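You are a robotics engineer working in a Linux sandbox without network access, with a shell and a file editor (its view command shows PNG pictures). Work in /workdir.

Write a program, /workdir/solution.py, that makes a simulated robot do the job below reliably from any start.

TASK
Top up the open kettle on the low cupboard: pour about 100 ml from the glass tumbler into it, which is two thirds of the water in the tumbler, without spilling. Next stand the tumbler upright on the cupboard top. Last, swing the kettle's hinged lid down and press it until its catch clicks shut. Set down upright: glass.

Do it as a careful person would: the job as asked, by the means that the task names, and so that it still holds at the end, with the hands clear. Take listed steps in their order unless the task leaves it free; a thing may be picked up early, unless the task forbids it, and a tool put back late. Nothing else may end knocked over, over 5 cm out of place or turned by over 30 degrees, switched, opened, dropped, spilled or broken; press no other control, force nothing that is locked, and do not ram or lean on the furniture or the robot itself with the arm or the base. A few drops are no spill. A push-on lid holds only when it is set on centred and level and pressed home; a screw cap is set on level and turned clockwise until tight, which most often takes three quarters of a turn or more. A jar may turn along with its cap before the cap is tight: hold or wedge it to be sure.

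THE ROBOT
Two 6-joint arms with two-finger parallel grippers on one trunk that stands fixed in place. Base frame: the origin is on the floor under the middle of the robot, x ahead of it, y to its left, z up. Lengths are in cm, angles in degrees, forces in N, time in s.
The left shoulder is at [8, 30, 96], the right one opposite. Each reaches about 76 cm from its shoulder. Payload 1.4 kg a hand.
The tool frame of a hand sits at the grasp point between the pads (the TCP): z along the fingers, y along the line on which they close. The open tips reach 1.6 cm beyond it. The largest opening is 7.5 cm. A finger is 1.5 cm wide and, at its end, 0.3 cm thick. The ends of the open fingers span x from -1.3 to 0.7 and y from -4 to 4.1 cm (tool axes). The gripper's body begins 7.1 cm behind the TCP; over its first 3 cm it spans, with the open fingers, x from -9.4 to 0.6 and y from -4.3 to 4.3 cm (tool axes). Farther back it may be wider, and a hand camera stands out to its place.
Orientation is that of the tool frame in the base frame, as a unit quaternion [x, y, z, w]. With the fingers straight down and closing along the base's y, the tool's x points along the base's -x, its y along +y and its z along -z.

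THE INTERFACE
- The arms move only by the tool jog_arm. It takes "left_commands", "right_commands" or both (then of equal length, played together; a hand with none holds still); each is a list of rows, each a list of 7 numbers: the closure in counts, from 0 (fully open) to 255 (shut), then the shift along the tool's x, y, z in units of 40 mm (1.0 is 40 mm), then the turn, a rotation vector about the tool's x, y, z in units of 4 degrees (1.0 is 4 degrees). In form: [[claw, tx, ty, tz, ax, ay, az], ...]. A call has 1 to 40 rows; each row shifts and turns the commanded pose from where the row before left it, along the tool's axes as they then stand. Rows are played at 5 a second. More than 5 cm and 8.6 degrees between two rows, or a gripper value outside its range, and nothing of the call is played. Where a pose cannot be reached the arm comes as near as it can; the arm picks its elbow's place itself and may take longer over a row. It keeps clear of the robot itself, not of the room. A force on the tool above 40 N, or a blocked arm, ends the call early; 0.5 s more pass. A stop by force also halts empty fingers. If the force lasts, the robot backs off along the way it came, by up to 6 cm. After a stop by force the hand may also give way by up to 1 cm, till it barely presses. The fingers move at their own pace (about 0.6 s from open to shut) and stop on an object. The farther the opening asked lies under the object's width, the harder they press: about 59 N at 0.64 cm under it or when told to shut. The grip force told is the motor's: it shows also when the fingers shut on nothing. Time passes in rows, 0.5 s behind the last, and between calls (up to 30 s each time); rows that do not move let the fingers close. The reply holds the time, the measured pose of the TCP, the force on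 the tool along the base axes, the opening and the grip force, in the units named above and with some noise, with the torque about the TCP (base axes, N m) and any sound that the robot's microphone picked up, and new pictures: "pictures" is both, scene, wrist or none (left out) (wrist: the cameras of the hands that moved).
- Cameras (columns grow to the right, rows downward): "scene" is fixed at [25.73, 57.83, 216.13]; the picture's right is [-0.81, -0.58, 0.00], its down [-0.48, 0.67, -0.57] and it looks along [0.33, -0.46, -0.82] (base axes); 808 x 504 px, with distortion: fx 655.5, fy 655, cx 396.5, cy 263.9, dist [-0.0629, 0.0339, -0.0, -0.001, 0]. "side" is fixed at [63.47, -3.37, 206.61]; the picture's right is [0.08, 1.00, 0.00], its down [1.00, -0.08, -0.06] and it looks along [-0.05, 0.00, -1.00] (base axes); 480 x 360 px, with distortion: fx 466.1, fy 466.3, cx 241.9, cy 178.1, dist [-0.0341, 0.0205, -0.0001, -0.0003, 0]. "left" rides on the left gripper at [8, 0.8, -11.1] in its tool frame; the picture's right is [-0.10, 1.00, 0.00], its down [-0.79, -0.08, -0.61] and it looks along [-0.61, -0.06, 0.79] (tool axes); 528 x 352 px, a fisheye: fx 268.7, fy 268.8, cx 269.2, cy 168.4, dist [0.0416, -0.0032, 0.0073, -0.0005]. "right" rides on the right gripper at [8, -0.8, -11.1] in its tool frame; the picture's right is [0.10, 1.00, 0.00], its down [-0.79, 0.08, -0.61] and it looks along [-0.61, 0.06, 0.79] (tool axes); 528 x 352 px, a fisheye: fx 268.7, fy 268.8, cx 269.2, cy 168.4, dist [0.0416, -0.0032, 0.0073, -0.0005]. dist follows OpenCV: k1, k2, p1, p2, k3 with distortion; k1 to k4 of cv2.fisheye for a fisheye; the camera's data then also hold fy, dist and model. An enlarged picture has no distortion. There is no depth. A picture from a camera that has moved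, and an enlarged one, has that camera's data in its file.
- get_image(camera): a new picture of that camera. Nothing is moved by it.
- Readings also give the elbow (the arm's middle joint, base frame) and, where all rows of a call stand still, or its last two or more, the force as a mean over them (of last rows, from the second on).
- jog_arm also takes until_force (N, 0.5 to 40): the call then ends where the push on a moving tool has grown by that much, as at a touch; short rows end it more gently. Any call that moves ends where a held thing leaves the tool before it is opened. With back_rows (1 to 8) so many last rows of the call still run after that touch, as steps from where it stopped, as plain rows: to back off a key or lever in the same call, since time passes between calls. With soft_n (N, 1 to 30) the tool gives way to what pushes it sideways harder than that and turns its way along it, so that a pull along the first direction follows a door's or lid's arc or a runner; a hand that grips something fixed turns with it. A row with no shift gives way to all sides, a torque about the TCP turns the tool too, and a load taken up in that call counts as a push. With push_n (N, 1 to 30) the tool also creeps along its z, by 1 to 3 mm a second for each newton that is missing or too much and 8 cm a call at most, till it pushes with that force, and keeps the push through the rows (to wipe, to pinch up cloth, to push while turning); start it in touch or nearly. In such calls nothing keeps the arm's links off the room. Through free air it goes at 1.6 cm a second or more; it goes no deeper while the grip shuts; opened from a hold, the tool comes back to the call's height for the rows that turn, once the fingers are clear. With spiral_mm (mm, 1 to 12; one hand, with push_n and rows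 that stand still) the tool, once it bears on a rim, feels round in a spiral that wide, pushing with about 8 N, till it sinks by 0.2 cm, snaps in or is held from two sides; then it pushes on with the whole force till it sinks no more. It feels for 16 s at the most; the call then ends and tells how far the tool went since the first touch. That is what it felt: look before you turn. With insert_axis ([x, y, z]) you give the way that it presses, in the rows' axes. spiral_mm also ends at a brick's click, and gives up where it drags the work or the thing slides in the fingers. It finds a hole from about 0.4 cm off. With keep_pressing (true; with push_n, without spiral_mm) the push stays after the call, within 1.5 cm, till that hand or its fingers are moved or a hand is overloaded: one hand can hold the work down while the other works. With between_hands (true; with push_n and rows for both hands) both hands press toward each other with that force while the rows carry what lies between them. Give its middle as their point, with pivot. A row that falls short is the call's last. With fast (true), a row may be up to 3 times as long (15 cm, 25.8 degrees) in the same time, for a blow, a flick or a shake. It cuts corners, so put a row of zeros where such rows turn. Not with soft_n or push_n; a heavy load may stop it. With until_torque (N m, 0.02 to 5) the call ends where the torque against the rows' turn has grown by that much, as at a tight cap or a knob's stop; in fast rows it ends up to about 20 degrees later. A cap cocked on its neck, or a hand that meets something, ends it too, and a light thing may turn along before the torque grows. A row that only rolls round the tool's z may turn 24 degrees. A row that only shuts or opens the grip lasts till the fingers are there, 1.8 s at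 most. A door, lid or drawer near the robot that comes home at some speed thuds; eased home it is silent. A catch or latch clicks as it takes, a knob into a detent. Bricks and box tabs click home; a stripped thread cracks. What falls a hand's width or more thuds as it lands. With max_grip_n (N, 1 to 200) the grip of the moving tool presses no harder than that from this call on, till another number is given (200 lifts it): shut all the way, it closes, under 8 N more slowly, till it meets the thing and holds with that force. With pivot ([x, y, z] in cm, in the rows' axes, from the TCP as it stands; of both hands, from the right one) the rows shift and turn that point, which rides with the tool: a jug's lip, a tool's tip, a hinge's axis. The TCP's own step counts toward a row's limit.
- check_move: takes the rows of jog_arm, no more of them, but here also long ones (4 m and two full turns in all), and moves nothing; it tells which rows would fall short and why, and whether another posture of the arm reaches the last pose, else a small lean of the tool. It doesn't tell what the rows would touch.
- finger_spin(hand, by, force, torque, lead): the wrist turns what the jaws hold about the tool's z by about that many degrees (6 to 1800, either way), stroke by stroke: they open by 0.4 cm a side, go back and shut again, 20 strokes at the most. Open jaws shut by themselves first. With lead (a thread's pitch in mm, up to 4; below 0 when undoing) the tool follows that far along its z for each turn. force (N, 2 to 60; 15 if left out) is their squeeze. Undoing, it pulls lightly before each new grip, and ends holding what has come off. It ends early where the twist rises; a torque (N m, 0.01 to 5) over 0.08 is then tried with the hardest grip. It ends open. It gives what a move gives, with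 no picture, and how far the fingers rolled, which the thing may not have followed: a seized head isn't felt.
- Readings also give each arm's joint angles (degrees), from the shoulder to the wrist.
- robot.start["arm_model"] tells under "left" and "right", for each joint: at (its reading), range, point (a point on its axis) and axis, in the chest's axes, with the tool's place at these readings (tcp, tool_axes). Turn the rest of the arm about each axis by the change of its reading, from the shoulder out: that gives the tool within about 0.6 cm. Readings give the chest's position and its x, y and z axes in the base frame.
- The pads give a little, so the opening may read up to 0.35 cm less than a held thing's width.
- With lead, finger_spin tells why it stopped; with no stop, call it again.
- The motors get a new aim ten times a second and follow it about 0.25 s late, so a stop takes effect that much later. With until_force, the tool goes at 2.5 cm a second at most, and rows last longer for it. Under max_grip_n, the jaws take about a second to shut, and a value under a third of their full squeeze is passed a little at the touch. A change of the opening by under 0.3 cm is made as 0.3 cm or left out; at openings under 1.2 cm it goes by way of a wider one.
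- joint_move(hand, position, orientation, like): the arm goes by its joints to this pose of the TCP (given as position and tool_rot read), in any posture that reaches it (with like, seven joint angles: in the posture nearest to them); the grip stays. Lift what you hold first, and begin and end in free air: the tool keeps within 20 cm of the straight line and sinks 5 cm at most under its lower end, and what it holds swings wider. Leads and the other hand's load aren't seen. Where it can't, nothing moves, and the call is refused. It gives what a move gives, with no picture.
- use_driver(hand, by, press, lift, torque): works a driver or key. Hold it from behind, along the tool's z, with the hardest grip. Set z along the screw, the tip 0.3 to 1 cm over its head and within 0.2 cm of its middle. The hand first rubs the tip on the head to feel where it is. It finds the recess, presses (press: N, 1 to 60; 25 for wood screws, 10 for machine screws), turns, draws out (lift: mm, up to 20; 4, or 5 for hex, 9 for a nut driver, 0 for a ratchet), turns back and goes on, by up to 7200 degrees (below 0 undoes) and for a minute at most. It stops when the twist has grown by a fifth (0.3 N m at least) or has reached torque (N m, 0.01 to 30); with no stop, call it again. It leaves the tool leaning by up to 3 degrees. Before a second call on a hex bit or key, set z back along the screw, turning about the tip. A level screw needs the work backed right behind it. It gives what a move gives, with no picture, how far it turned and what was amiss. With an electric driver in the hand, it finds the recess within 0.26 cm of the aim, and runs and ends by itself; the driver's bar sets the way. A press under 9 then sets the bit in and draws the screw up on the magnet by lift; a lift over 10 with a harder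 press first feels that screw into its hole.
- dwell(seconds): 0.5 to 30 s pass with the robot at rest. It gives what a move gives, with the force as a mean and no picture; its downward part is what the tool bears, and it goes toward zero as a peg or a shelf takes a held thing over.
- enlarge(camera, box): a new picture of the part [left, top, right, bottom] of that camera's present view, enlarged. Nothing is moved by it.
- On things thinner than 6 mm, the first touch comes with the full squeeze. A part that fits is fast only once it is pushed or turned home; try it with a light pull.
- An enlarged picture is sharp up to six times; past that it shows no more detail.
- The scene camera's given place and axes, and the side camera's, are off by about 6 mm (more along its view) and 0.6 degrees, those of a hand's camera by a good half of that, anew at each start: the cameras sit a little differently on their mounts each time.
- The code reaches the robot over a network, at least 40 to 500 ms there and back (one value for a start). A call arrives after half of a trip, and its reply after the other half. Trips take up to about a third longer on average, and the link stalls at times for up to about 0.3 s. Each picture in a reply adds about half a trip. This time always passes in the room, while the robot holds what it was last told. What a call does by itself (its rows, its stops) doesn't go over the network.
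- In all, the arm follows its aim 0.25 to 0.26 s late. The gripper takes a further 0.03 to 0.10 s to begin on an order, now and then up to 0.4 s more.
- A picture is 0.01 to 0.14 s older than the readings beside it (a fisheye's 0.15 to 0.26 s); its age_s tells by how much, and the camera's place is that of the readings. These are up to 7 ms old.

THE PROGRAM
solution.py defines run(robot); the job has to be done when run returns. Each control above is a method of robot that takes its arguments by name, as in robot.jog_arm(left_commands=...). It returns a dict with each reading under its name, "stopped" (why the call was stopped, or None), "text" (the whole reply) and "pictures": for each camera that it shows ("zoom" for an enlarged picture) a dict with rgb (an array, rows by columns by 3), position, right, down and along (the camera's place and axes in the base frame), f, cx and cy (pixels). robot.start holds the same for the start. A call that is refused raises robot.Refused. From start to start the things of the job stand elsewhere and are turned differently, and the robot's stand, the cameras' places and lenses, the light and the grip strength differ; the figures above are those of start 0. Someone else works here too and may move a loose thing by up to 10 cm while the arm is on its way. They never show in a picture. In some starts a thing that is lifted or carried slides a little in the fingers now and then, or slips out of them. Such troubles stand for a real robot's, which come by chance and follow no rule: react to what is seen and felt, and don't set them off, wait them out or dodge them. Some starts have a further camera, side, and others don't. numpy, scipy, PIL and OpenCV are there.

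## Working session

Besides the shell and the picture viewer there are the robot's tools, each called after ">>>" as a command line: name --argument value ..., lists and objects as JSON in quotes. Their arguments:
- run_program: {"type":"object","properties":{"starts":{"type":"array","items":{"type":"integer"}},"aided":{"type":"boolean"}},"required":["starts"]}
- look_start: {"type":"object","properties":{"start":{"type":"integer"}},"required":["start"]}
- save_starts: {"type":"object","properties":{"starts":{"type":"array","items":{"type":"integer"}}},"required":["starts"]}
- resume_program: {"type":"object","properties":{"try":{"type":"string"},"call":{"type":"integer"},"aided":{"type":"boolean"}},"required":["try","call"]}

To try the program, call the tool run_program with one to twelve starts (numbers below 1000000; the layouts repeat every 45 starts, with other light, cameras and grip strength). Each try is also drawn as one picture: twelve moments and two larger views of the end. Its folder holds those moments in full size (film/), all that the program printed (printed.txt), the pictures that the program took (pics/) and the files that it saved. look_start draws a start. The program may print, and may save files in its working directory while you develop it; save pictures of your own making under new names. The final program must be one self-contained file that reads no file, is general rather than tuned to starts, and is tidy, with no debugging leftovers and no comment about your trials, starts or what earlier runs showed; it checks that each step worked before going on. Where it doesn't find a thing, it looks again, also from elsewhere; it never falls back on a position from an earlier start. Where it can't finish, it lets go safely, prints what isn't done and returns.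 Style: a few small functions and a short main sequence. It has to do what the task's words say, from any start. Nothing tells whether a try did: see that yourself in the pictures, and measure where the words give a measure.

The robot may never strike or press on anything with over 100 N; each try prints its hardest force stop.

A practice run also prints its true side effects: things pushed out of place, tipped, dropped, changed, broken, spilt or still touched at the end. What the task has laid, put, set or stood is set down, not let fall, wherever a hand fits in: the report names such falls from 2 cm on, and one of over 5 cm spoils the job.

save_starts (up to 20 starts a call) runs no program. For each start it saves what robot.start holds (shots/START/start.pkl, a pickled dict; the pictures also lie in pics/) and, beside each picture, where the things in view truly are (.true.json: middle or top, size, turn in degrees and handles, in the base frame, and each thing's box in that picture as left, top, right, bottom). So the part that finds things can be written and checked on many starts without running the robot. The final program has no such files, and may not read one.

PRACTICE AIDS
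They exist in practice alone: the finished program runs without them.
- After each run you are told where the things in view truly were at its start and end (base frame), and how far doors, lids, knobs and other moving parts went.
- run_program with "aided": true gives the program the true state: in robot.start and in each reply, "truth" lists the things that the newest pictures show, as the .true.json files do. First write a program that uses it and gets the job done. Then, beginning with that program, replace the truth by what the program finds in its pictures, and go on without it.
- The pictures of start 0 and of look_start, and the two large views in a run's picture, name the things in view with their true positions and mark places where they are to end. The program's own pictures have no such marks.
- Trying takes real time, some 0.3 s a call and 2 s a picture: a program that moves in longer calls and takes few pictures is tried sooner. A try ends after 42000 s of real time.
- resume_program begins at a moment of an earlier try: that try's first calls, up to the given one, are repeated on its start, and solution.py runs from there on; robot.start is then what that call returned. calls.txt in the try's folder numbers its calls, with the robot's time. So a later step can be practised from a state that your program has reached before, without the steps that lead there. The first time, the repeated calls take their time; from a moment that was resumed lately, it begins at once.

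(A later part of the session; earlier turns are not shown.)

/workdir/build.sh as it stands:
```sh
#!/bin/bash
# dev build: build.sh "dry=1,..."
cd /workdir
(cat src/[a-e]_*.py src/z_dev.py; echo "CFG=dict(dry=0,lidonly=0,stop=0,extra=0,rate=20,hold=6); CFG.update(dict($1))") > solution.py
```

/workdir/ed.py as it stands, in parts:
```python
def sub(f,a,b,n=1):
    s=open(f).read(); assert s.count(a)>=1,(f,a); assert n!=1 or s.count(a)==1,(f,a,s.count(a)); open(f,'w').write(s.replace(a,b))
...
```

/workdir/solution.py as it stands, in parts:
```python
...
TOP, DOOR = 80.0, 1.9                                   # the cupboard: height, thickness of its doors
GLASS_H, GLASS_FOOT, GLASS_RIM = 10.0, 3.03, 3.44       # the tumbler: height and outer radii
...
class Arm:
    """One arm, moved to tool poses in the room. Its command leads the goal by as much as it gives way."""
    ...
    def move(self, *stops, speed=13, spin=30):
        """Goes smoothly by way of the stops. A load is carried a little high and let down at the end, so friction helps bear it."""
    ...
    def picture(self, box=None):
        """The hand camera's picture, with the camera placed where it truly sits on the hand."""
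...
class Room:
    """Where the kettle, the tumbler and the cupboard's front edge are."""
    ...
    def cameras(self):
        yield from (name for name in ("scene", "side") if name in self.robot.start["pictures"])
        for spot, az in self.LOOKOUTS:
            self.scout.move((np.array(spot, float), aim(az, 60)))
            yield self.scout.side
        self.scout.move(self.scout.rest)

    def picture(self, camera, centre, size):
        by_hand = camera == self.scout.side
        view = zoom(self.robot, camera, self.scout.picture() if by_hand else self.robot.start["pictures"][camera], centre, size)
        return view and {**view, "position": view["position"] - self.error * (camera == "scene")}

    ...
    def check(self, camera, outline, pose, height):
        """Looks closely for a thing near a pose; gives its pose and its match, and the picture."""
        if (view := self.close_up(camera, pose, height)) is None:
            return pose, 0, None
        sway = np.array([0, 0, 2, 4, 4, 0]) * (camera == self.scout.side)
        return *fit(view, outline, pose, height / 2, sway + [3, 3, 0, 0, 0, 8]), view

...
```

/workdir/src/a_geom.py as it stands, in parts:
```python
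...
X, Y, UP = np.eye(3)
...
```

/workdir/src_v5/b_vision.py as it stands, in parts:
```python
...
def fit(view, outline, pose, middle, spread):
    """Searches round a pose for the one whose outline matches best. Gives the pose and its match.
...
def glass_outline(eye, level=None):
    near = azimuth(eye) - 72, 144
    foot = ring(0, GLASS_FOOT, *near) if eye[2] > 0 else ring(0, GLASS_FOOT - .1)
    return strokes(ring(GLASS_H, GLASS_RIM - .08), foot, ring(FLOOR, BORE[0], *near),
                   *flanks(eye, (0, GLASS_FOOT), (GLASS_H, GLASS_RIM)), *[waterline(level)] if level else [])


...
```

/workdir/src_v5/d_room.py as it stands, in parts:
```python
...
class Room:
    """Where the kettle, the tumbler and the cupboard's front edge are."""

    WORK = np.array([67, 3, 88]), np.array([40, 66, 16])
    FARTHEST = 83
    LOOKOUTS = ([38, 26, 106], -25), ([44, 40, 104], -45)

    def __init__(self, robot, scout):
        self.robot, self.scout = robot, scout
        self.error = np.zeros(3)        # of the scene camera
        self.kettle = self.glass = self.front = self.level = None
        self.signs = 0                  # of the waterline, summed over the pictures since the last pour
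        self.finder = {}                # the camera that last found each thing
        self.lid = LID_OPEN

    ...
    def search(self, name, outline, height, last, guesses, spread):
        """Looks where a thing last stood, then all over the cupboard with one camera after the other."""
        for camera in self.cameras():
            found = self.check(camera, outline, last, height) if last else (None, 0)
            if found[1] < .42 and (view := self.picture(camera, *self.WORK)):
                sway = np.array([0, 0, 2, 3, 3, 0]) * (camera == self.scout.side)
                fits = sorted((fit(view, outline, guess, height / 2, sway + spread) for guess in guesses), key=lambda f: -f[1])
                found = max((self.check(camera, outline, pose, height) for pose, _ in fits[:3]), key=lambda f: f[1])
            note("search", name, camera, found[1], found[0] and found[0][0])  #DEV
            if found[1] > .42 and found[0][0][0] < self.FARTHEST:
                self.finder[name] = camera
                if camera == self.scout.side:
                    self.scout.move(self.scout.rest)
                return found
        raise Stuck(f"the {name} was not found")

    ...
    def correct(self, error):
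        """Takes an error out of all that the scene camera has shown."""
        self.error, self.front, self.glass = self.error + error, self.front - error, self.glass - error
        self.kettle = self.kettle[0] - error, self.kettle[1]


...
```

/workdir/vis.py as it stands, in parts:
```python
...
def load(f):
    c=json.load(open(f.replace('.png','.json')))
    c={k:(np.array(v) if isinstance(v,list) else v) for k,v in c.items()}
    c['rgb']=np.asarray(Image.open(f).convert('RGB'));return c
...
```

View /workdir/pics/m.png

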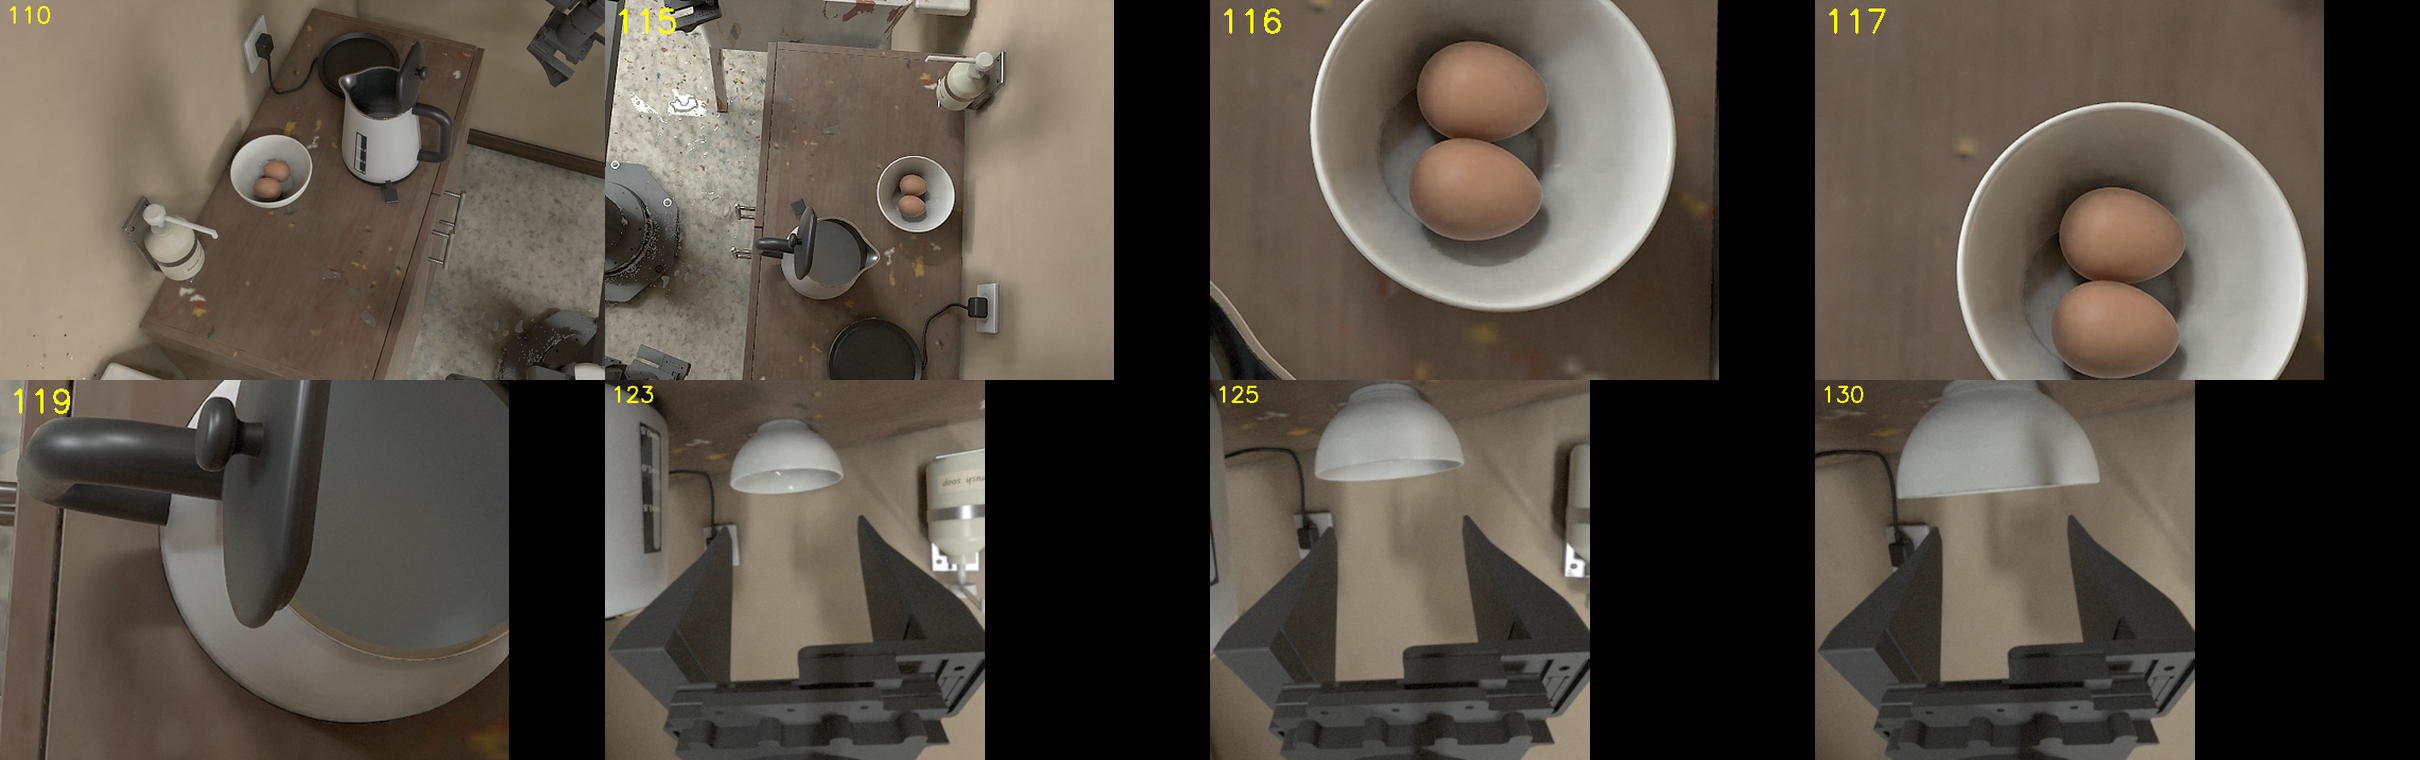

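```bash
cd /workdir
cat > t13.py <<'E'
from t5 import *
run='033_start231'
def centre_on(v,z):
    h,w=v['rgb'].shape[:2]
    d=v['along']+v['right']*(w/2-v['cx'])/v['f']+v['down']*(h/2-v['cy'])/v['f']
    return v['position']+d*(z-v['position'][2])/d[2]
for n in (109,111,112,113,114,116,117,119,136,138,140,141,142):
    v=load(f'runs/{run}/pics/{n}_zoom.png'); c=centre_on(v,85)
    g,s=fit(v,glass_outline,(c-5*UP,np.eye(3)),5,[3,3,0,0,0,8]); print(n,v['position'].round(0),g[0].round(1),round(s,2))
E
python3 t13.py
python3 - <<'E'
import pickle,glob,json
for i in range(35):
    s=pickle.load(open(f'/workdir/shots/{i}/start.pkl','rb'))
    t=json.load(open(glob.glob(f'/workdir/shots/{i}/pics/*scene*.true.json')[0]))
    T=t if isinstance(t,list) else t.get('things',t)
    print(i,'side' in s['pictures'],[x['name'] for x in T if 'kettle' not in x['name']][:9]) if i<12 else print(i,'side' in s['pictures'],end='; ')
E
grep -h "look\|seen\|score" runs/029_start*/notes.txt | head -20; grep -n "DEV" src/e_steps.py src/d_room.py | cut -c1-200
```

```text
109 [ 41.  56. 186.] [52.8  7.2 80. ] 0.22
111 [ 41.  56. 186.] [87. 23. 80.] 0.35
112 [ 41.  56. 186.] [87. 23. 80.] 0.37
113 [ 41.  56. 186.] [ 51.9 -13.5  80. ] 0.33
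114 [ 48. -21. 206.] [52.5 12.5 80. ] 0.23
116 [ 48. -21. 206.] [76.2  1.5 80. ] 0.31
117 [ 48. -21. 206.] [75.2  6.  80. ] 0.46
119 [ 48. -21. 206.] [ 60.5 -14.9  80. ] 0.45
136 [ 41.  56. 186.] [78.3  3.8 80. ] 0.2
138 [ 41.  56. 186.] [57.5 -8.5 80. ] 0.25
140 [ 41.  56. 186.] [57.5 -8.6 80. ] 0.25
141 [ 41.  56. 186.] [71.4 -4.8 80. ] 0.25
142 [ 48. -21. 206.] [75.2  6.  80. ] 0.45
0 True ['brush glass', 'low cupboard top']
1 True ['brush glass', 'low cupboard top']
2 True ['brush glass', 'low cupboard top']
3 True ['brush glass', 'low cupboard top']
4 True ['brush glass', 'low cupboard top']
5 True ['brush glass', 'low cupboard top']
6 True ['brush glass', 'low cupboard top']
7 True ['brush glass', 'low cupboard top']
8 True ['brush glass', 'low cupboard top']
9 True ['brush glass', 'low cupboard top']
10 True ['brush glass', 'egg', 'egg bowl']
11 True ['brush glass', 'low cupboard top']
12 True; 13 True; 14 True; 15 True; 16 True; 17 True; 18 True; 19 True; 20 True; 21 True; 22 True; 23 True; 24 True; 25 False; 26 True; 27 True; 28 True; 29 True; 30 True; 31 True; 32 True; 33 True; 34 True; 14 look right 0.44 [0.53 3.59 2.10] [-1.83 -0.21]
18 look right 0.38 [0.01 -0.62 0.13] [-0.64 -0.34]
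22 look right 0.35 [0.04 0.10 -0.03] [0.15 -0.23]
37 look right 0.32 [0.90 -0.05 0.11] [-2.40 1.70]
40 look right 0.32 [-0.23 -0.20 0.34] [-1.06 1.28]
60 look right 0.69 [1.01 -0.82 0.87] [0.83 2.40]
14 look left 0.54 [0.42 -0.45 0.21] [-0.93 -1.05]
19 look left 0.40 [0.18 0.44 -0.03] [0.16 0.12]
22 look left 0.42 [-0.01 -0.09 0.02] [0.37 -0.71]
37 look right 0.46 [-0.82 1.30 2.03] [3.27 -2.28]
45 look right 0.36 [-0.03 -0.42 -0.38] [-2.43 -2.36]
49 look right 0.33 [0.02 -0.10 -0.09] [-0.27 -1.01]
63 look right 0.42 [0.64 -0.47 0.93] [-3.76 1.64]
66 look right 0.38 [0.10 0.06 -0.06] [-0.89 -0.01]
85 look right 0.66 [1.23 -0.08 1.45] [-0.85 2.26]
14 look right 0.53 [0.13 1.91 1.77] [-1.00 -3.42]
18 look right 0.41 [0.03 -0.25 0.13] [-0.41 -0.63]
23 look right 0.40 [0.01 -0.01 -0.00] [0.11 -0.10]
35 look right 0.39 [0.39 -0.32 0.99] [-2.32 0.82]
38 look right 0.35 [-0.13 -0.10 0.11] [-1.52 0.58]
src/e_steps.py:13:        note("look", arm.side, score, seen[0] + seen[1] @ (5 * UP) - glass - 5 * UP, np.degrees(seen[1][:2, 2]))  #DEV
src/e_steps.py:21:        note("appr", az, pitch, approach_leeway(arm, room, room.glass, low, az, pitch))  #DEV
src/e_steps.py:34:    tell("at", arm)  #DEV
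src/e_steps.py:52:    note("held", score, felt, (glass[0] - p) @ R - arm.held[0], turn_between(arm.held[1], R.T @ glass[1]))  #DEV
src/e_steps.py:67:        tell("over", arm)  #DEV
src/e_steps.py:73:    tell("down", arm)  #DEV
src/e_steps.py:82:    tell("open", arm)  #DEV
src/e_steps.py:96:        note("AGAIN", why)  #DEV
src/e_steps.py:115:    tell("near", arm)  #DEV
src/e_steps.py:120:    note("way", way[0], way[1], np.array(way[2]))  #DEV
src/e_steps.py:122:    tell("by", arm)  #DEV
src/e_steps.py:127:        tell("rdy", arm)  #DEV
src/e_steps.py:140:    tell("go%.1f" % start, arm); peek(arm, room)  #DEV
src/e_steps.py:141:    note("end lee", leeway(arm, room, [pouring(room, arm.held, way, end)], arm.hull()), linkage(arm.shoulder, *pouring(room, arm.held, way, end))[2])  #DEV
src/e_steps.py:142:    if CFG["dry"]: end = start + 4  #DEV
src/e_steps.py:150:    tell("up", arm); peek(arm, room)  #DEV
src/e_steps.py:160:        note("room", room.glass, room.level, water_ml(room.level))  #DEV
src/e_steps.py:161:        if full: note("poured", full - water_ml(room.level), "of", full, "aim", full - keep)  #DEV
src/e_steps.py:162:        if full and CFG["dry"]: return  #DEV
src/e_steps.py:167:        note("rating", here, there)  #DEV
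src/e_steps.py:194:    note("push", arm.side, np.array(way))  #DEV
src/e_steps.py:198:    tell("lid0", arm); peek(arm, room)  #DEV
src/e_steps.py:201:    tell("lid1", arm); peek(arm, room)  #DEV
src/e_steps.py:209:            tell("press%d" % force, arm)  #DEV
src/e_steps.py:226:        peek(arm, room)  #DEV
src/e_steps.py:241:        if CFG["lidonly"]: return shut_lid((right, left), room)  #DEV
src/e_steps.py:243:        if CFG["stop"]: return  #DEV
src/d_room.py:49:            note("search", name, camera, found[1], found[0] and found[0][0])  #DEV
src/d_room.py:69:        note("look", arm.side, score, seen[0] + seen[1] @ (RIM_Z * UP) - self.kettle[0] - RIM_Z * UP, np.degrees(seen[1][:2, 2]))  #DEV
src/d_room.py:79:        note("lid?", score(0), score(LID_OPEN))  #DEV
src/d_room.py:93:        note("level", LEVELS[np.argmax(water_signs(view, glass))], self.level)  #DEV
src/d_room.py:100:        note("still", here, around, foot - pose[0])  #DEV
src/d_room.py:109:                note("front", camera, score, self.front, np.array(sorted(f[1] for f in fits)))  #DEV
```

```bash
cd /workdir && cat > x_scores.py <<'E'


def run(robot):
    left, right = Arm(robot, "left"), Arm(robot, "right")
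    room = Room(robot, left)
    true = np.array([t for t in robot.start["truth"] if t["name"] == "brush glass"][0]["centre"], float)
    true[2] = TOP
    out = []
    for arm in (right, left):
        arm.move(arm.rest)
    guesses = [(np.array([x, y, TOP]), np.eye(3)) for x in (54, 66, 78) for y in range(-6, 40, 12)]
    for camera in room.cameras():
        t = room.check(camera, glass_outline, (true, np.eye(3)), GLASS_H)
        view = room.picture(camera, *room.WORK)
        sway = np.array([0, 0, 2, 3, 3, 0]) * (camera == "left")
        fits = sorted((fit(view, glass_outline, g, 5, sway + [7, 7, 0, 0, 0, 0]) for g in guesses), key=lambda f: -f[1])
        near = [np.linalg.norm((f[0][0] - true)[:2]) < 5 for f in fits]
        rank = near.index(True) if True in near else -1
        false = [room.check(camera, glass_outline, f[0], GLASS_H) for f, n in [x for x in zip(fits, near) if not x[1]][:3]]
        out.append("%s true %.2f %s rank %d false %s" % (camera, t[1], np.round(t[0][0] - true, 1), rank,
                   " ".join("%.2f(%.0f,%.0f)" % (f[1], *f[0][0][:2]) for f in false if np.linalg.norm((f[0][0] - true)[:2]) > 4)))
    open("notes.txt", "w").write(str(true) + "\n" + "\n".join(out) + "\n")
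E
(cat final_v6.py x_scores.py) > solution.py; python3 -c "import ast;ast.parse(open('solution.py').read())"
python3 - <<'E'
import pickle,glob,json
for i in range(35):
    t=json.load(open(glob.glob(f'/workdir/shots/{i}/pics/*scene*.true.json')[0]))
    T=t if isinstance(t,list) else t.get('things',t)
    o=[(x['name'],x.get('centre')) for x in T if 'kettle' not in x['name'] and x['name'] not in('brush glass','low cupboard top')]
    if o: print(i,o)
print([x for x in T if x['name']=='brush glass'])
E
```

```text
10 [('egg', [79.0, 10.4, 82.8]), ('egg bowl', [78.5, 8.0, 83.4])]
27 [('egg', [79.0, 10.4, 82.8]), ('egg bowl', [78.5, 8.0, 83.4])]
29 [('egg', [79.0, 10.4, 82.8]), ('egg bowl', [78.5, 8.0, 83.4])]
33 [('egg', [79.0, 10.4, 82.8])]
[{'name': 'brush glass', 'centre': [55.6, 22.5, 85.0], 'size': [7.0, 6.8, 10.0], 'yaw': -61.0, 'tilt': 0, 'foot_top_z': [80.0, 90.0], 'box': [392, 154, 421, 201]}]
```

>>> run_program --starts '[10,27,29,33,25,6,23,2]' --aided true

```text
start 10: the program ran to its end; ended at 32 s after 35 calls; force stops 0; side effects: none; picture: runs/034_start10/film.png
truly, at the start (base frame, cm): brush glass middle [65.7, 20.1, 85.0], turned 172.0 degrees; kettle middle [62.0, -1.9, 89.8], turned 90.0 degrees; kettle lid middle [61.9, 0.3, 105.6], turned to 81.9 degrees (shut 0.0, open 82.0); kettle base middle [73.0, -25.2, 81.1], turned -90.0 degrees; kettle switch middle [71.7, 0.5, 82.2], turned to -0.0 degrees (shut 0.0, open 14.0); egg middle [79.0, 10.4, 82.8], turned -165.0 degrees; egg bowl middle [78.5, 8.0, 83.4], turned 0.0 degrees
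truly, at the end (base frame, cm): brush glass middle [65.7, 20.1, 85.0], turned 172.0 degrees; kettle middle [62.0, -1.9, 89.8], turned 90.0 degrees; low cupboard top top [69.8, 0.0, 80.0], turned -90.0 degrees; kettle lid middle [61.9, 0.3, 105.6], turned to 81.9 degrees (shut 0.0, open 82.0); kettle base middle [73.0, -25.2, 81.1], turned -90.0 degrees
truly, parts that move: kettle lid turns from 0 (shut) to 82 (open) degrees: 81.9 at the start, 81.9 to 81.9 on the way, 81.9 at the end; kettle switch turns from 0 (shut) to 14 (open) degrees: -0 at the start, -0 to -0 on the way, -0 at the end; soap pump slides from 0 (shut) to 13 (open) mm: -0 at the start, -0 to -0 on the way, -0 at the end

start 27: the program ran to its end; ended at 39 s after 35 calls; force stops 0; side effects: none; picture: runs/034_start27/film.png
truly, at the start (base frame, cm): brush glass middle [56.2, 27.1, 85.0], turned 56.0 degrees; kettle middle [62.0, -1.9, 89.8], turned 90.0 degrees; low cupboard top top [69.8, 0.0, 80.0], turned -90.0 degrees; kettle lid middle [61.9, 0.3, 105.6], turned to 81.9 degrees (shut 0.0, open 82.0); kettle base middle [73.0, -25.2, 81.1], turned -90.0 degrees; kettle switch middle [71.7, 0.5, 82.2], turned to -0.0 degrees (shut 0.0, open 14.0); egg middle [79.0, 10.4, 82.8], turned -165.0 degrees; egg bowl middle [78.5, 8.0, 83.4], turned 0.0 degrees
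truly, at the end (base frame, cm): brush glass middle [56.2, 27.1, 85.0], turned 56.0 degrees; kettle middle [62.0, -1.9, 89.8], turned 90.0 degrees; low cupboard top top [69.8, 0.0, 80.0], turned -90.0 degrees; kettle lid middle [61.9, 0.3, 105.6], turned to 81.9 degrees (shut 0.0, open 82.0); kettle base middle [73.0, -25.2, 81.1], turned -90.0 degrees
truly, parts that move: kettle lid turns from 0 (shut) to 82 (open) degrees: 81.9 at the start, 81.9 to 81.9 on the way, 81.9 at the end; kettle switch turns from 0 (shut) to 14 (open) degrees: -0 at the start, -0 to -0 on the way, -0 at the end; soap pump slides from 0 (shut) to 13 (open) mm: -0 at the start, -0 to -0 on the way, -0 at the end

start 29: the program ran to its end; ended at 38 s after 35 calls; force stops 0; side effects: none; picture: runs/034_start29/film.png
truly, at the start (base frame, cm): brush glass middle [53.5, 16.8, 85.0], turned -122.0 degrees; kettle middle [58.9, -2.4, 89.8], turned 103.0 degrees; low cupboard top top [69.8, 0.0, 80.0], turned -90.0 degrees; kettle lid middle [58.3, -0.3, 105.6], turned to 81.9 degrees (shut 0.0, open 82.0); kettle base middle [73.0, -25.2, 81.1], turned -90.0 degrees; kettle switch middle [67.7, 2.1, 82.2], turned to -0.0 degrees (shut 0.0, open 14.0); egg middle [79.0, 10.4, 82.8], turned -165.0 degrees; egg bowl middle [78.5, 8.0, 83.4], turned 0.0 degrees
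truly, at the end (base frame, cm): brush glass middle [53.5, 16.8, 85.0], turned -122.0 degrees; kettle middle [58.9, -2.4, 89.8], turned 103.0 degrees; low cupboard top top [69.8, 0.0, 80.0], turned -90.0 degrees; kettle lid middle [58.3, -0.3, 105.6], turned to 81.9 degrees (shut 0.0, open 82.0); kettle base middle [73.0, -25.2, 81.1], turned -90.0 degrees
truly, parts that move: kettle lid turns from 0 (shut) to 82 (open) degrees: 81.9 at the start, 81.9 to 81.9 on the way, 81.9 at the end; kettle switch turns from 0 (shut) to 14 (open) degrees: -0 at the start, -0 to -0 on the way, -0 at the end; soap pump slides from 0 (shut) to 13 (open) mm: -0 at the start, -0 to -0 on the way, -0 at the end

start 33: the program ran to its end; ended at 40 s after 35 calls; force stops 0; side effects: none; picture: runs/034_start33/film.png
truly, at the start (base frame, cm): brush glass middle [55.7, 17.3, 85.0], turned 176.0 degrees; kettle middle [62.0, -1.9, 89.8], turned 90.0 degrees; low cupboard top top [69.8, 0.0, 80.0], turned -90.0 degrees; kettle lid middle [61.9, 0.3, 105.6], turned to 81.9 degrees (shut 0.0, open 82.0); kettle base middle [73.0, -25.2, 81.1], turned -90.0 degrees; kettle switch middle [71.7, 0.5, 82.2], turned to -0.0 degrees (shut 0.0, open 14.0); egg middle [79.0, 10.4, 82.8], turned -165.0 degrees
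truly, at the end (base frame, cm): brush glass middle [55.7, 17.3, 85.0], turned 176.0 degrees; kettle middle [62.0, -1.9, 89.8], turned 90.0 degrees; low cupboard top top [69.8, 0.0, 80.0], turned -90.0 degrees; kettle lid middle [61.9, 0.3, 105.6], turned to 81.9 degrees (shut 0.0, open 82.0); kettle base middle [73.0, -25.2, 81.1], turned -90.0 degrees
truly, parts that move: kettle lid turns from 0 (shut) to 82 (open) degrees: 81.9 at the start, 81.9 to 81.9 on the way, 81.9 at the end; kettle switch turns from 0 (shut) to 14 (open) degrees: -0 at the start, -0 to -0 on the way, -0 at the end; soap pump slides from 0 (shut) to 13 (open) mm: -0 at the start, -0 to -0 on the way, -0 at the end

start 25: the program ran to its end; ended at 31 s after 30 calls; force stops 0; side effects: none; picture: runs/034_start25/film.png
truly, at the start (base frame, cm): brush glass middle [68.2, 13.8, 85.0], turned -81.0 degrees; kettle middle [67.0, -6.9, 89.8], turned 90.0 degrees; low cupboard top top [74.8, -5.0, 80.0], turned -90.0 degrees; kettle lid middle [66.9, -4.7, 105.6], turned to 81.9 degrees (shut 0.0, open 82.0); kettle base middle [78.0, -30.2, 81.1], turned -90.0 degrees
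truly, at the end (base frame, cm): brush glass middle [68.2, 13.8, 85.0], turned -81.0 degrees; kettle middle [67.0, -6.9, 89.8], turned 90.0 degrees; low cupboard top top [74.8, -5.0, 80.0], turned -90.0 degrees; kettle lid middle [66.9, -4.7, 105.6], turned to 81.9 degrees (shut 0.0, open 82.0)
truly, parts that move: kettle lid turns from 0 (shut) to 82 (open) degrees: 81.9 at the start, 81.9 to 81.9 on the way, 81.9 at the end

start 6: the program ran to its end; ended at 42 s after 35 calls; force stops 0; side effects: none; picture: runs/034_start6/film.png
truly, at the start (base frame, cm): brush glass middle [56.5, 22.6, 85.0], turned -13.0 degrees; kettle middle [58.4, -10.4, 89.8], turned 177.0 degrees; low cupboard top top [69.8, -5.0, 80.0], turned -90.0 degrees; kettle lid middle [56.2, -10.4, 105.6], turned to 81.9 degrees (shut 0.0, open 82.0); kettle base middle [73.0, -30.2, 81.1], turned -90.0 degrees; kettle switch middle [56.5, -0.7, 82.2], turned to -0.0 degrees (shut 0.0, open 14.0)
truly, at the end (base frame, cm): brush glass middle [56.5, 22.6, 85.0], turned -13.0 degrees; kettle middle [58.4, -10.4, 89.8], turned 177.0 degrees; low cupboard top top [69.8, -5.0, 80.0], turned -90.0 degrees; kettle lid middle [56.2, -10.4, 105.6], turned to 81.9 degrees (shut 0.0, open 82.0); kettle base middle [73.0, -30.2, 81.1], turned -90.0 degrees; kettle switch middle [56.5, -0.7, 82.2], turned to -0.0 degrees (shut 0.0, open 14.0)
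truly, parts that move: kettle lid turns from 0 (shut) to 82 (open) degrees: 81.9 at the start, 81.9 to 81.9 on the way, 81.9 at the end; kettle switch turns from 0 (shut) to 14 (open) degrees: -0 at the start, -0 to -0 on the way, -0 at the end; soap pump slides from 0 (shut) to 13 (open) mm: -0 at the start, -0 to -0 on the way, -0 at the end; tap spout turns from 0 (shut) to 60 (open) degrees: 0 at the start, 0 to 0 on the way, 0 at the end

start 23: the program ran to its end; ended at 48 s after 35 calls; force stops 0; side effects: none; picture: runs/034_start23/film.png
truly, at the start (base frame, cm): brush glass middle [62.4, 8.3, 85.0], turned 177.0 degrees; kettle middle [67.0, -11.9, 89.8], turned 90.0 degrees; low cupboard top top [74.8, -10.0, 80.0], turned -90.0 degrees; kettle lid middle [66.9, -9.7, 105.6], turned to 81.9 degrees (shut 0.0, open 82.0); kettle base middle [78.0, -35.2, 81.1], turned -90.0 degrees; kettle switch middle [76.7, -9.5, 82.2], turned to -0.0 degrees (shut 0.0, open 14.0)
truly, at the end (base frame, cm): brush glass middle [62.4, 8.3, 85.0], turned 177.0 degrees; kettle middle [67.0, -11.9, 89.8], turned 90.0 degrees; low cupboard top top [74.8, -10.0, 80.0], turned -90.0 degrees; kettle lid middle [66.9, -9.7, 105.6], turned to 81.9 degrees (shut 0.0, open 82.0)
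truly, parts that move: kettle lid turns from 0 (shut) to 82 (open) degrees: 81.9 at the start, 81.9 to 81.9 on the way, 81.9 at the end; kettle switch turns from 0 (shut) to 14 (open) degrees: -0 at the start, -0 to -0 on the way, -0 at the end

start 2: the program ran to its end; ended at 35 s after 35 calls; force stops 0; side effects: none; picture: runs/034_start2/film.png
truly, at the start (base frame, cm): brush glass middle [62.0, 12.6, 85.0], turned 12.0 degrees; kettle middle [65.5, -5.5, 89.8], turned -88.0 degrees; low cupboard top top [74.8, -5.0, 80.0], turned -90.0 degrees; kettle lid middle [65.7, -7.7, 105.6], turned to 81.9 degrees (shut 0.0, open 82.0); kettle switch middle [56.0, -8.3, 82.2], turned to -0.0 degrees (shut 0.0, open 14.0); kettle base middle [78.0, -30.2, 81.1], turned -90.0 degrees
truly, at the end (base frame, cm): brush glass middle [62.0, 12.6, 85.0], turned 12.0 degrees; kettle middle [65.5, -5.5, 89.8], turned -88.0 degrees; low cupboard top top [74.8, -5.0, 80.0], turned -90.0 degrees; kettle lid middle [65.7, -7.7, 105.6], turned to 81.9 degrees (shut 0.0, open 82.0); kettle switch middle [56.0, -8.3, 82.2], turned to -0.0 degrees (shut 0.0, open 14.0)
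truly, parts that move: kettle lid turns from 0 (shut) to 82 (open) degrees: 81.9 at the start, 81.9 to 81.9 on the way, 81.9 at the end; kettle switch turns from 0 (shut) to 14 (open) degrees: -0 at the start, -0 to -0 on the way, -0 at the end
```

```bash
cd /workdir && cp final_v6.py solution.py; for d in runs/034_*; do echo $d; cat $d/notes.txt; done
```

```text
runs/034_start10
[65.7 20.1 80. ]
scene true 0.72 [ 0.7 -0.8  0. ] rank 0 false 0.34(91,27) 0.19(58,-7) 0.21(78,4)
side true 0.64 [-0.1 -0.5  0. ] rank 0 false 0.43(78,11) 0.42(78,12) 0.28(63,5)
left true 0.74 [-0.4 -0.5 -0.1] rank 0 false 0.24(60,-12) 0.26(56,-6) 0.28(90,29)
left true 0.76 [-0.2 -0.1 -0.2] rank 0 false 0.30(54,3) 0.37(71,1) 0.35(71,1)
runs/034_start2
[62.  12.6 80. ]
scene true 0.62 [-0.2 -0.2  0. ] rank 0 false 0.30(57,-12) 0.20(62,1) 0.20(62,0)
side true 0.60 [ 0.3 -0.2  0. ] rank 9 false 0.49(64,-3) 0.50(64,-3) 0.45(81,6)
left true 0.75 [-2.5 -0.1 -2.6] rank 0 false 0.38(54,-9) 0.29(73,-9) 0.28(73,-8)
left true 0.82 [-2.1 -1.3 -1.2] rank 0 false 0.39(86,-19) 0.28(61,-11) 0.28(61,-11)
runs/034_start23
[62.4  8.3 80. ]
scene true 0.71 [-1.1  0.8  0. ] rank 2 false 0.46(81,3) 0.44(63,-10) 0.46(81,3)
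side true 0.62 [ 0.3 -0.   0. ] rank 2 false 0.41(84,-4) 0.45(84,-3) 0.30(52,9)
left true 0.59 [-0.6  0.4 -1.4] rank 0 false 0.23(90,17) 0.24(60,-13) 0.23(59,-12)
left true 0.61 [-0.2  0.1 -0.7] rank 0 false 0.17(88,13) 0.20(70,34) 0.27(78,-11)
runs/034_start25
[68.2 13.8 80. ]
scene true 0.73 [ 0.  -0.3  0. ] rank 1 false 0.44(83,7) 0.28(67,-13) 0.33(81,-0)
left true 0.72 [-0.8 -0.3 -0.4] rank 0 false 0.25(59,-4) 0.23(74,-6) 0.23(61,-5)
left true 0.72 [-0.5 -0.2  0.2] rank 0 false 0.28(64,-3) 0.28(64,-2) 0.34(78,-8)
runs/034_start27
[56.2 27.1 80. ]
scene true 0.69 [0.6 1.  0. ] rank 0 false 0.22(57,-4) 0.25(62,-10) 0.22(68,11)
side true 0.66 [0.5 0.4 0. ] rank 0 false 0.38(79,12) 0.37(79,12) 0.37(79,12)
left true 0.72 [-1.2 -1.4 -1. ] rank 0 false 0.25(68,-4) 0.24(67,-3) 0.26(66,-2)
left true 0.75 [-0.2 -1.  -0. ] rank 0 false 0.33(63,-2) 0.34(63,-3) 0.33(63,-2)
runs/034_start29
[53.5 16.8 80. ]
scene true 0.68 [-1.7 -1.7  0. ] rank 0 false 0.20(76,11) 0.20(76,11) 0.20(53,-7)
side true 0.72 [ 0.  -0.4  0. ] rank 2 false 0.57(78,9) 0.57(78,9) 0.37(86,29)
left true 0.75 [0.  0.1 0.2] rank 0 false 0.32(52,-3) 0.33(52,-3) 0.29(65,-3)
left true 0.64 [ 0.4  1.1 -0.1] rank 0 false 0.29(54,-5) 0.29(54,-3) 0.21(69,2)
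runs/034_start33
[55.7 17.3 80. ]
scene true 0.74 [-0.2 -0.4  0. ] rank 0 false 0.32(70,-18) 0.24(80,10) 0.25(80,10)
side true 0.62 [0.9 0.2 0. ] rank 2 false 0.46(80,10) 0.35(79,9) 0.28(81,35)
left true 0.70 [-0.7 -1.6 -1. ] rank 0 false 0.29(63,2) 0.28(63,2) 0.24(86,15)
left true 0.67 [-0.4 -1.9  0.4] rank 0 false 0.33(72,-5) 0.34(72,-5) 0.33(72,-4)
runs/034_start6
[56.5 22.6 80. ]
scene true 0.75 [-0.1  1.6  0. ] rank 0 false 0.30(75,7) 0.34(71,-5) 0.34(71,-5)
side true 0.63 [-0.8  0.8  0. ] rank 4 false 0.45(75,7) 0.35(86,26) 0.35(85,26)
left true 0.73 [-1.6 -0.2 -2. ] rank 0 false 0.28(86,-13) 0.30(77,25) 0.29(77,25)
left true 0.73 [-0.9 -1.1 -0.2] rank 0 false 0.17(58,-13) 0.21(85,15) 0.23(67,1)
```

```bash
cd /workdir && for n in kettle tumbler; do echo $n; grep -h "search $n" runs/02[5-9]_*/notes.txt runs/03[0-2]_*/notes.txt 2>/dev/null | awk '{print $4,$5}' | sort -k2 -n | awk '{a[NR]=$0} END{for(i=1;i<=12;i++) printf "%s; ",a[i]; print "... n",NR, a[int(NR/2)]}'; done
echo first looks; python3 - <<'E'
import glob,re,numpy as np
first=[];rest=[]
for f in glob.glob('/workdir/runs/02[5-9]_*/notes.txt')+glob.glob('/workdir/runs/03[0-2]_*/notes.txt'):
    L=open(f).read().split('\n');new=False
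    for l in L:
        w=l.split()
        if len(w)<2: continue
        if w[1]=='rating': new=True
        if w[1]=='look' and new: first.append((float(w[3]),f.split('/')[-2],w[2]));new=False
print(len(first),sorted(first)[:14],np.median([x[0] for x in first]))
E
cat > t13.py <<'E'
from t5 import *
run='033_start231'
for n in (123,146,125,130):
    v=load(f'runs/{run}/pics/{n}_zoom.png')
    g,s=fit(v,lambda e:glass_outline(e,6.3),(np.array([75.2,6,80.]),np.eye(3)),5,[4.5,4.5,3,6,6,0]); print(n,g[0].round(1),round(s,2))
E
python3 t13.py; sed -n 1,115p src/d_room.py | grep -n "DEV"; cat ed.py
```

```text
kettle
scene 0.32; scene 0.33; scene 0.43; scene 0.45; scene 0.48; scene 0.49; scene 0.49; scene 0.49; scene 0.50; scene 0.50; scene 0.50; scene 0.50; ... n 194 scene 0.63
tumbler
scene 0.54; scene 0.55; scene 0.57; scene 0.57; scene 0.59; scene 0.60; scene 0.60; scene 0.60; scene 0.60; scene 0.60; scene 0.60; scene 0.61; ... n 128 scene 0.68
first looks
84 [(0.19, '027_start9', 'left'), (0.36, '028_start1', 'right'), (0.36, '029_start5', 'right'), (0.36, '030_start5', 'right'), (0.37, '030_start5', 'right'), (0.37, '032_start39', 'right'), (0.37, '032_start44', 'left'), (0.39, '026_start70', 'right'), (0.39, '026_start71', 'right'), (0.39, '029_start34', 'right'), (0.39, '030_start34', 'right'), (0.39, '030_start5', 'right'), (0.4, '025_start23', 'left'), (0.4, '028_start7', 'left')] 0.48
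123 [70.5  6.5 80.8] 0.32
146 [74.5  4.8 80. ] 0.29
125 [73.7  4.9 79.5] 0.33
130 [78.2  4.8 78.7] 0.27
49:            note("search", name, camera, found[1], found[0] and found[0][0])  #DEV
69:        note("look", arm.side, score, seen[0] + seen[1] @ (RIM_Z * UP) - self.kettle[0] - RIM_Z * UP, np.degrees(seen[1][:2, 2]))  #DEV
79:        note("lid?", score(0), score(LID_OPEN))  #DEV
93:        note("level", LEVELS[np.argmax(water_signs(view, glass))], self.level)  #DEV
100:        note("still", here, around, foot - pose[0])  #DEV
109:                note("front", camera, score, self.front, np.array(sorted(f[1] for f in fits)))  #DEV
def sub(f,a,b,n=1):
    s=open(f).read(); assert s.count(a)>=1,(f,a); assert n!=1 or s.count(a)==1,(f,a,s.count(a)); open(f,'w').write(s.replace(a,b))
A,B,C,D,E_='src/a_geom.py','src/b_vision.py','src/c_arm.py','src/d_room.py','src/e_steps.py'
```

```bash
cd /workdir && cp -r src src_v6 && python3 - <<'E'
from ed import *
sub(D,'''    FARTHEST = 83
''','''    FARTHEST = 83
    LEAST_MATCH = {"kettle": .42, "tumbler": .5}
''')
sub(D,'''        for camera in self.cameras():
            found = self.check(camera, outline, last, height) if last else (None, 0)
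            if found[1] < .42 and''','''        least = self.LEAST_MATCH[name]
        for camera in self.cameras():
            if (name, camera) == ("tumbler", "side"):       # from straight above, any round thing looks like it
                continue
            if camera == "scene" and name in CFG.get("blind", ""): continue  #DEV
            found = self.check(camera, outline, last, height) if last else (None, 0)
            if found[1] < least and''')
sub(D,'''            if found[1] > .42 and''','''            if found[1] > least and''')
sub(D,'''        """Takes an error out of all that the scene camera has shown."""
        self.error, self.front, self.glass = self.error + error, self.front - error, self.glass - error
        self.kettle = self.kettle[0] - error, self.kettle[1]
''','''        """Takes an error out of the tumbler's place and, if it is the scene camera's, out of all else that this has shown."""
        self.glass = self.glass - error
        if self.finder["tumbler"] == "scene":
            self.error, self.front = self.error + error, self.front - error
            self.kettle = self.kettle[0] - error, self.kettle[1]
''')
E
diff -r src src_v6; cat mock.py | head -60; python3 - <<'E'
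import pickle
for i in (2,6,25,29,23): print(i, round(pickle.load(open(f'/workdir/shots/{i}/start.pkl','rb'))['pictures']['scene']['f'],1))
import json
print(json.load(open('/workdir/runs/033_start231/pics/000_scene.json'))['f'])
E
```

```text
diff -r src/d_room.py src_v6/d_room.py
9d8
<     LEAST_MATCH = {"kettle": .42, "tumbler": .5}
44d42
<         least = self.LEAST_MATCH[name]
46,48d43
<             if (name, camera) == ("tumbler", "side"):       # from straight above, any round thing looks like it
<                 continue
<             if camera == "scene" and name in CFG.get("blind", ""): continue  #DEV
50c45
<             if found[1] < least and (view := self.picture(camera, *self.WORK)):
---
>             if found[1] < .42 and (view := self.picture(camera, *self.WORK)):
55c50
<             if found[1] > least and found[0][0][0] < self.FARTHEST:
---
>             if found[1] > .42 and found[0][0][0] < self.FARTHEST:
120,124c115,117
<         """Takes an error out of the tumbler's place and, if it is the scene camera's, out of all else that this has shown."""
<         self.glass = self.glass - error
<         if self.finder["tumbler"] == "scene":
<             self.error, self.front = self.error + error, self.front - error
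<             self.kettle = self.kettle[0] - error, self.kettle[1]
---
>         """Takes an error out of all that the scene camera has shown."""
>         self.error, self.front, self.glass = self.error + error, self.front - error, self.glass - error
>         self.kettle = self.kettle[0] - error, self.kettle[1]
"""kinematic mock: checks row limits, reach, boxes"""
import pickle,sys,runpy,copy,os,numpy as np
from scipy.spatial.transform import Rotation as Rot
from plan0 import truth
ns={};exec(open('/workdir/src/a_geom.py').read(),ns)
class Mock:
    class Refused(Exception):pass
    def __init__(s,n):
        s.start=pickle.load(open(f'/workdir/shots/{n}/start.pkl','rb'));s.K,s.yaw,s.G,th=truth(n)
        s.start['truth']=list(th.values());s.r=copy.copy(s.start);s.n=0;s.t=0;s.worst=99;s.gap=99
        s.p={h:(np.array(s.r[h+'_position']),Rot.from_quat(s.r[h+'_tool_rot']).as_matrix()) for h in('left','right')}
    def jog_arm(s,**kw):
        s.n+=1
        for h in('left','right'):
            rows=kw.get(h+'_commands',[]);assert len(rows)<=40
            p,R=s.p[h]
            for r in rows:
                k=3 if kw.get('fast') else 1
                assert np.linalg.norm(r[1:4])*4<=5*k and np.linalg.norm(r[4:])*4<=8.6*k and 0<=r[0]<=255,r
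                p=p+R@np.array(r[1:4])*4;R=R@Rot.from_rotvec(np.array(r[4:])*4,degrees=True).as_matrix()
                m=ns['spare_reach'](np.array([6,30 if h=='left' else -30,96]),p,R)
                g=ns['kettle_gap'](p+ns['HAND']@R.T,(s.K,ns['rot']([0,0,1],s.yaw)))
                if m<s.worst:s.worst,s.wn=m,s.n
                if g<s.gap:s.gap,s.gn=g,s.n
            s.t+=len(rows)*.2
            s.p[h]=p,R;s.r[h+'_position']=p.round(2).tolist();s.r[h+'_tool_rot']=Rot.from_matrix(R).as_quat().tolist()
        s.t+=.9
        return copy.copy(s.r)
    def enlarge(s,camera,box):
        H,W=s.start['pictures'][camera]['rgb'].shape[:2];assert 0<=box[0]<box[2]<=W and 0<=box[1]<box[3]<=H,box
        return s.r
    def get_image(s,camera): return s.r
if __name__=='__main__':
    os.makedirs('/tmp/mk',exist_ok=True);os.chdir('/tmp/mk')
    for n in map(int,sys.argv[1:]):
        m=Mock(n);runpy.run_path('/workdir/solution.py')['run'](m);print(n,'calls',m.n,'t',round(m.t),'reach %.1f@%d gap %.1f@%d'%(m.worst,m.wn,m.gap,m.gn))
2 617.1
6 655.5
25 655.5
29 545.2
23 553.8
603.5
```

```bash
cd /workdir; ./build.sh "stop=0,dry=0,lidonly=0,peek=0,truth=0,blind={603.5:'',None:'tumbler'}" && python3 -c "import ast;ast.parse(open('solution.py').read())" && tail -1 solution.py
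```

```text
CFG=dict(dry=0,lidonly=0,stop=0,extra=0,rate=20,hold=6); CFG.update(dict(stop=0,dry=0,lidonly=0,peek=0,truth=0,blind={603.5:'',None:'tumbler'}))
```

>>> run_program --starts '[231,29,2,25]'

```text
start 231: the program ran to its end; ended at 208 s after 95 calls; force stops 0; side effects: none; picture: runs/035_start231/film.png
truly, at the start (base frame, cm): brush glass middle [56.5, 22.6, 85.0], turned -13.0 degrees; kettle middle [58.4, -10.4, 89.8], turned 177.0 degrees; low cupboard top top [69.8, -5.0, 80.0], turned -90.0 degrees; kettle lid middle [56.2, -10.4, 105.6], turned to 81.9 degrees (shut 0.0, open 82.0); kettle base middle [73.0, -30.2, 81.1], turned -90.0 degrees; kettle switch middle [56.5, -0.7, 82.2], turned to -0.0 degrees (shut 0.0, open 14.0)
truly, at the end (base frame, cm): brush glass middle [54.9, 10.1, 85.0], turned -11.0 degrees; kettle middle [58.3, -10.5, 89.8], turned 176.0 degrees; low cupboard top top [69.8, -5.0, 80.0], turned -90.0 degrees; kettle lid middle [61.1, -10.7, 99.9], turned to -0.0 degrees (shut 0.0, open 82.0); kettle base middle [73.0, -30.2, 81.1], turned -90.0 degrees; kettle switch middle [56.6, -0.7, 82.2], turned to 0.0 degrees (shut 0.0, open 14.0)
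truly, parts that move: kettle lid turns from 0 (shut) to 82 (open) degrees: 81.9 at the start, -0 to 82 on the way, -0 at the end; kettle switch turns from 0 (shut) to 14 (open) degrees: -0 at the start, -0 to -0 on the way, 0 at the end; soap pump slides from 0 (shut) to 13 (open) mm: -0 at the start, -0 to -0 on the way, -0 at the end; left low cupboard door turns from 0 (shut) to 108 (open) degrees: 0 at the start, 0 to 0 on the way, 0 at the end
Poured about 99 ml of 155 ml; the tumbler stands.
The lid has clicked shut.

start 29: the program ran to its end; ended at 180 s after 76 calls; force stops 0; side effects: none; picture: runs/035_start29/film.png
truly, at the start (base frame, cm): brush glass middle [53.5, 16.8, 85.0], turned -122.0 degrees; kettle middle [58.9, -2.4, 89.8], turned 103.0 degrees; low cupboard top top [69.8, 0.0, 80.0], turned -90.0 degrees; kettle lid middle [58.3, -0.3, 105.6], turned to 81.9 degrees (shut 0.0, open 82.0); kettle base middle [73.0, -25.2, 81.1], turned -90.0 degrees; kettle switch middle [67.7, 2.1, 82.2], turned to -0.0 degrees (shut 0.0, open 14.0); egg middle [79.0, 10.4, 82.8], turned -165.0 degrees; egg bowl middle [78.5, 8.0, 83.4], turned 0.0 degrees
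truly, at the end (base frame, cm): brush glass middle [53.3, 15.8, 85.0], turned -125.0 degrees; kettle middle [58.9, -2.4, 89.8], turned 103.0 degrees; low cupboard top top [69.8, 0.0, 80.0], turned -90.0 degrees; kettle lid middle [59.5, -5.2, 99.9], turned to -0.0 degrees (shut 0.0, open 82.0); kettle base middle [73.0, -25.2, 81.1], turned -90.0 degrees
truly, parts that move: kettle lid turns from 0 (shut) to 82 (open) degrees: 81.9 at the start, -0 to 81.9 on the way, -0 at the end; kettle switch turns from 0 (shut) to 14 (open) degrees: -0 at the start, -0 to -0 on the way, 0 at the end; left low cupboard door turns from 0 (shut) to 108 (open) degrees: 0 at the start, 0 to 0 on the way, 0 at the end; soap pump slides from 0 (shut) to 13 (open) mm: -0 at the start, -0 to -0 on the way, -0 at the end
Poured about 105 ml of 158 ml; the tumbler stands.
The lid has clicked shut.

start 2: the program ran to its end; ended at 179 s after 81 calls; force stops 0; side effects: none; picture: runs/035_start2/film.png
truly, at the start (base frame, cm): brush glass middle [62.0, 12.6, 85.0], turned 12.0 degrees; kettle middle [65.5, -5.5, 89.8], turned -88.0 degrees; low cupboard top top [74.8, -5.0, 80.0], turned -90.0 degrees; kettle lid middle [65.7, -7.7, 105.6], turned to 81.9 degrees (shut 0.0, open 82.0); kettle switch middle [56.0, -8.3, 82.2], turned to -0.0 degrees (shut 0.0, open 14.0); kettle base middle [78.0, -30.2, 81.1], turned -90.0 degrees
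truly, at the end (base frame, cm): brush glass middle [61.9, 12.7, 85.0], turned 13.0 degrees; kettle middle [65.5, -5.5, 89.8], turned -88.0 degrees; low cupboard top top [74.8, -5.0, 80.0], turned -90.0 degrees; kettle lid middle [65.5, -2.7, 99.9], turned to -0.0 degrees (shut 0.0, open 82.0); kettle switch middle [56.0, -8.3, 82.2], turned to 0.0 degrees (shut 0.0, open 14.0)
truly, parts that move: kettle lid turns from 0 (shut) to 82 (open) degrees: 81.9 at the start, -0 to 81.9 on the way, -0 at the end; kettle switch turns from 0 (shut) to 14 (open) degrees: -0 at the start, -0 to -0 on the way, 0 at the end; soap pump slides from 0 (shut) to 13 (open) mm: -0 at the start, -0 to -0 on the way, -0 at the end; left low cupboard door turns from 0 (shut) to 108 (open) degrees: 0 at the start, 0 to 0 on the way, 0 at the end
Poured about 103 ml of 158 ml; the tumbler stands.
The lid has clicked shut.

start 25: the program ran to its end; ended at 249 s after 113 calls; force stops 0; side effects: none; picture: runs/035_start25/film.png
truly, at the start (base frame, cm): brush glass middle [68.2, 13.8, 85.0], turned -81.0 degrees; kettle middle [67.0, -6.9, 89.8], turned 90.0 degrees; low cupboard top top [74.8, -5.0, 80.0], turned -90.0 degrees; kettle lid middle [66.9, -4.7, 105.6], turned to 81.9 degrees (shut 0.0, open 82.0); kettle base middle [78.0, -30.2, 81.1], turned -90.0 degrees
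truly, at the end (base frame, cm): brush glass middle [60.2, 10.0, 85.0], turned -84.0 degrees; kettle middle [67.0, -6.9, 89.8], turned 90.0 degrees; low cupboard top top [74.8, -5.0, 80.0], turned -90.0 degrees; kettle lid middle [66.9, -9.7, 99.9], turned to -0.0 degrees (shut 0.0, open 82.0)
truly, parts that move: kettle lid turns from 0 (shut) to 82 (open) degrees: 81.9 at the start, -0 to 81.9 on the way, -0 at the end; kettle switch turns from 0 (shut) to 14 (open) degrees: -0 at the start, -0 to -0 on the way, 0 at the end; soap pump slides from 0 (shut) to 13 (open) mm: -0 at the start, -0 to -0 on the way, -0 at the end; left low cupboard door turns from 0 (shut) to 108 (open) degrees: 0 at the start, 0 to 0 on the way, 0 at the end
Poured about 114 ml of 158 ml; the tumbler stands.
The lid has clicked shut.
```

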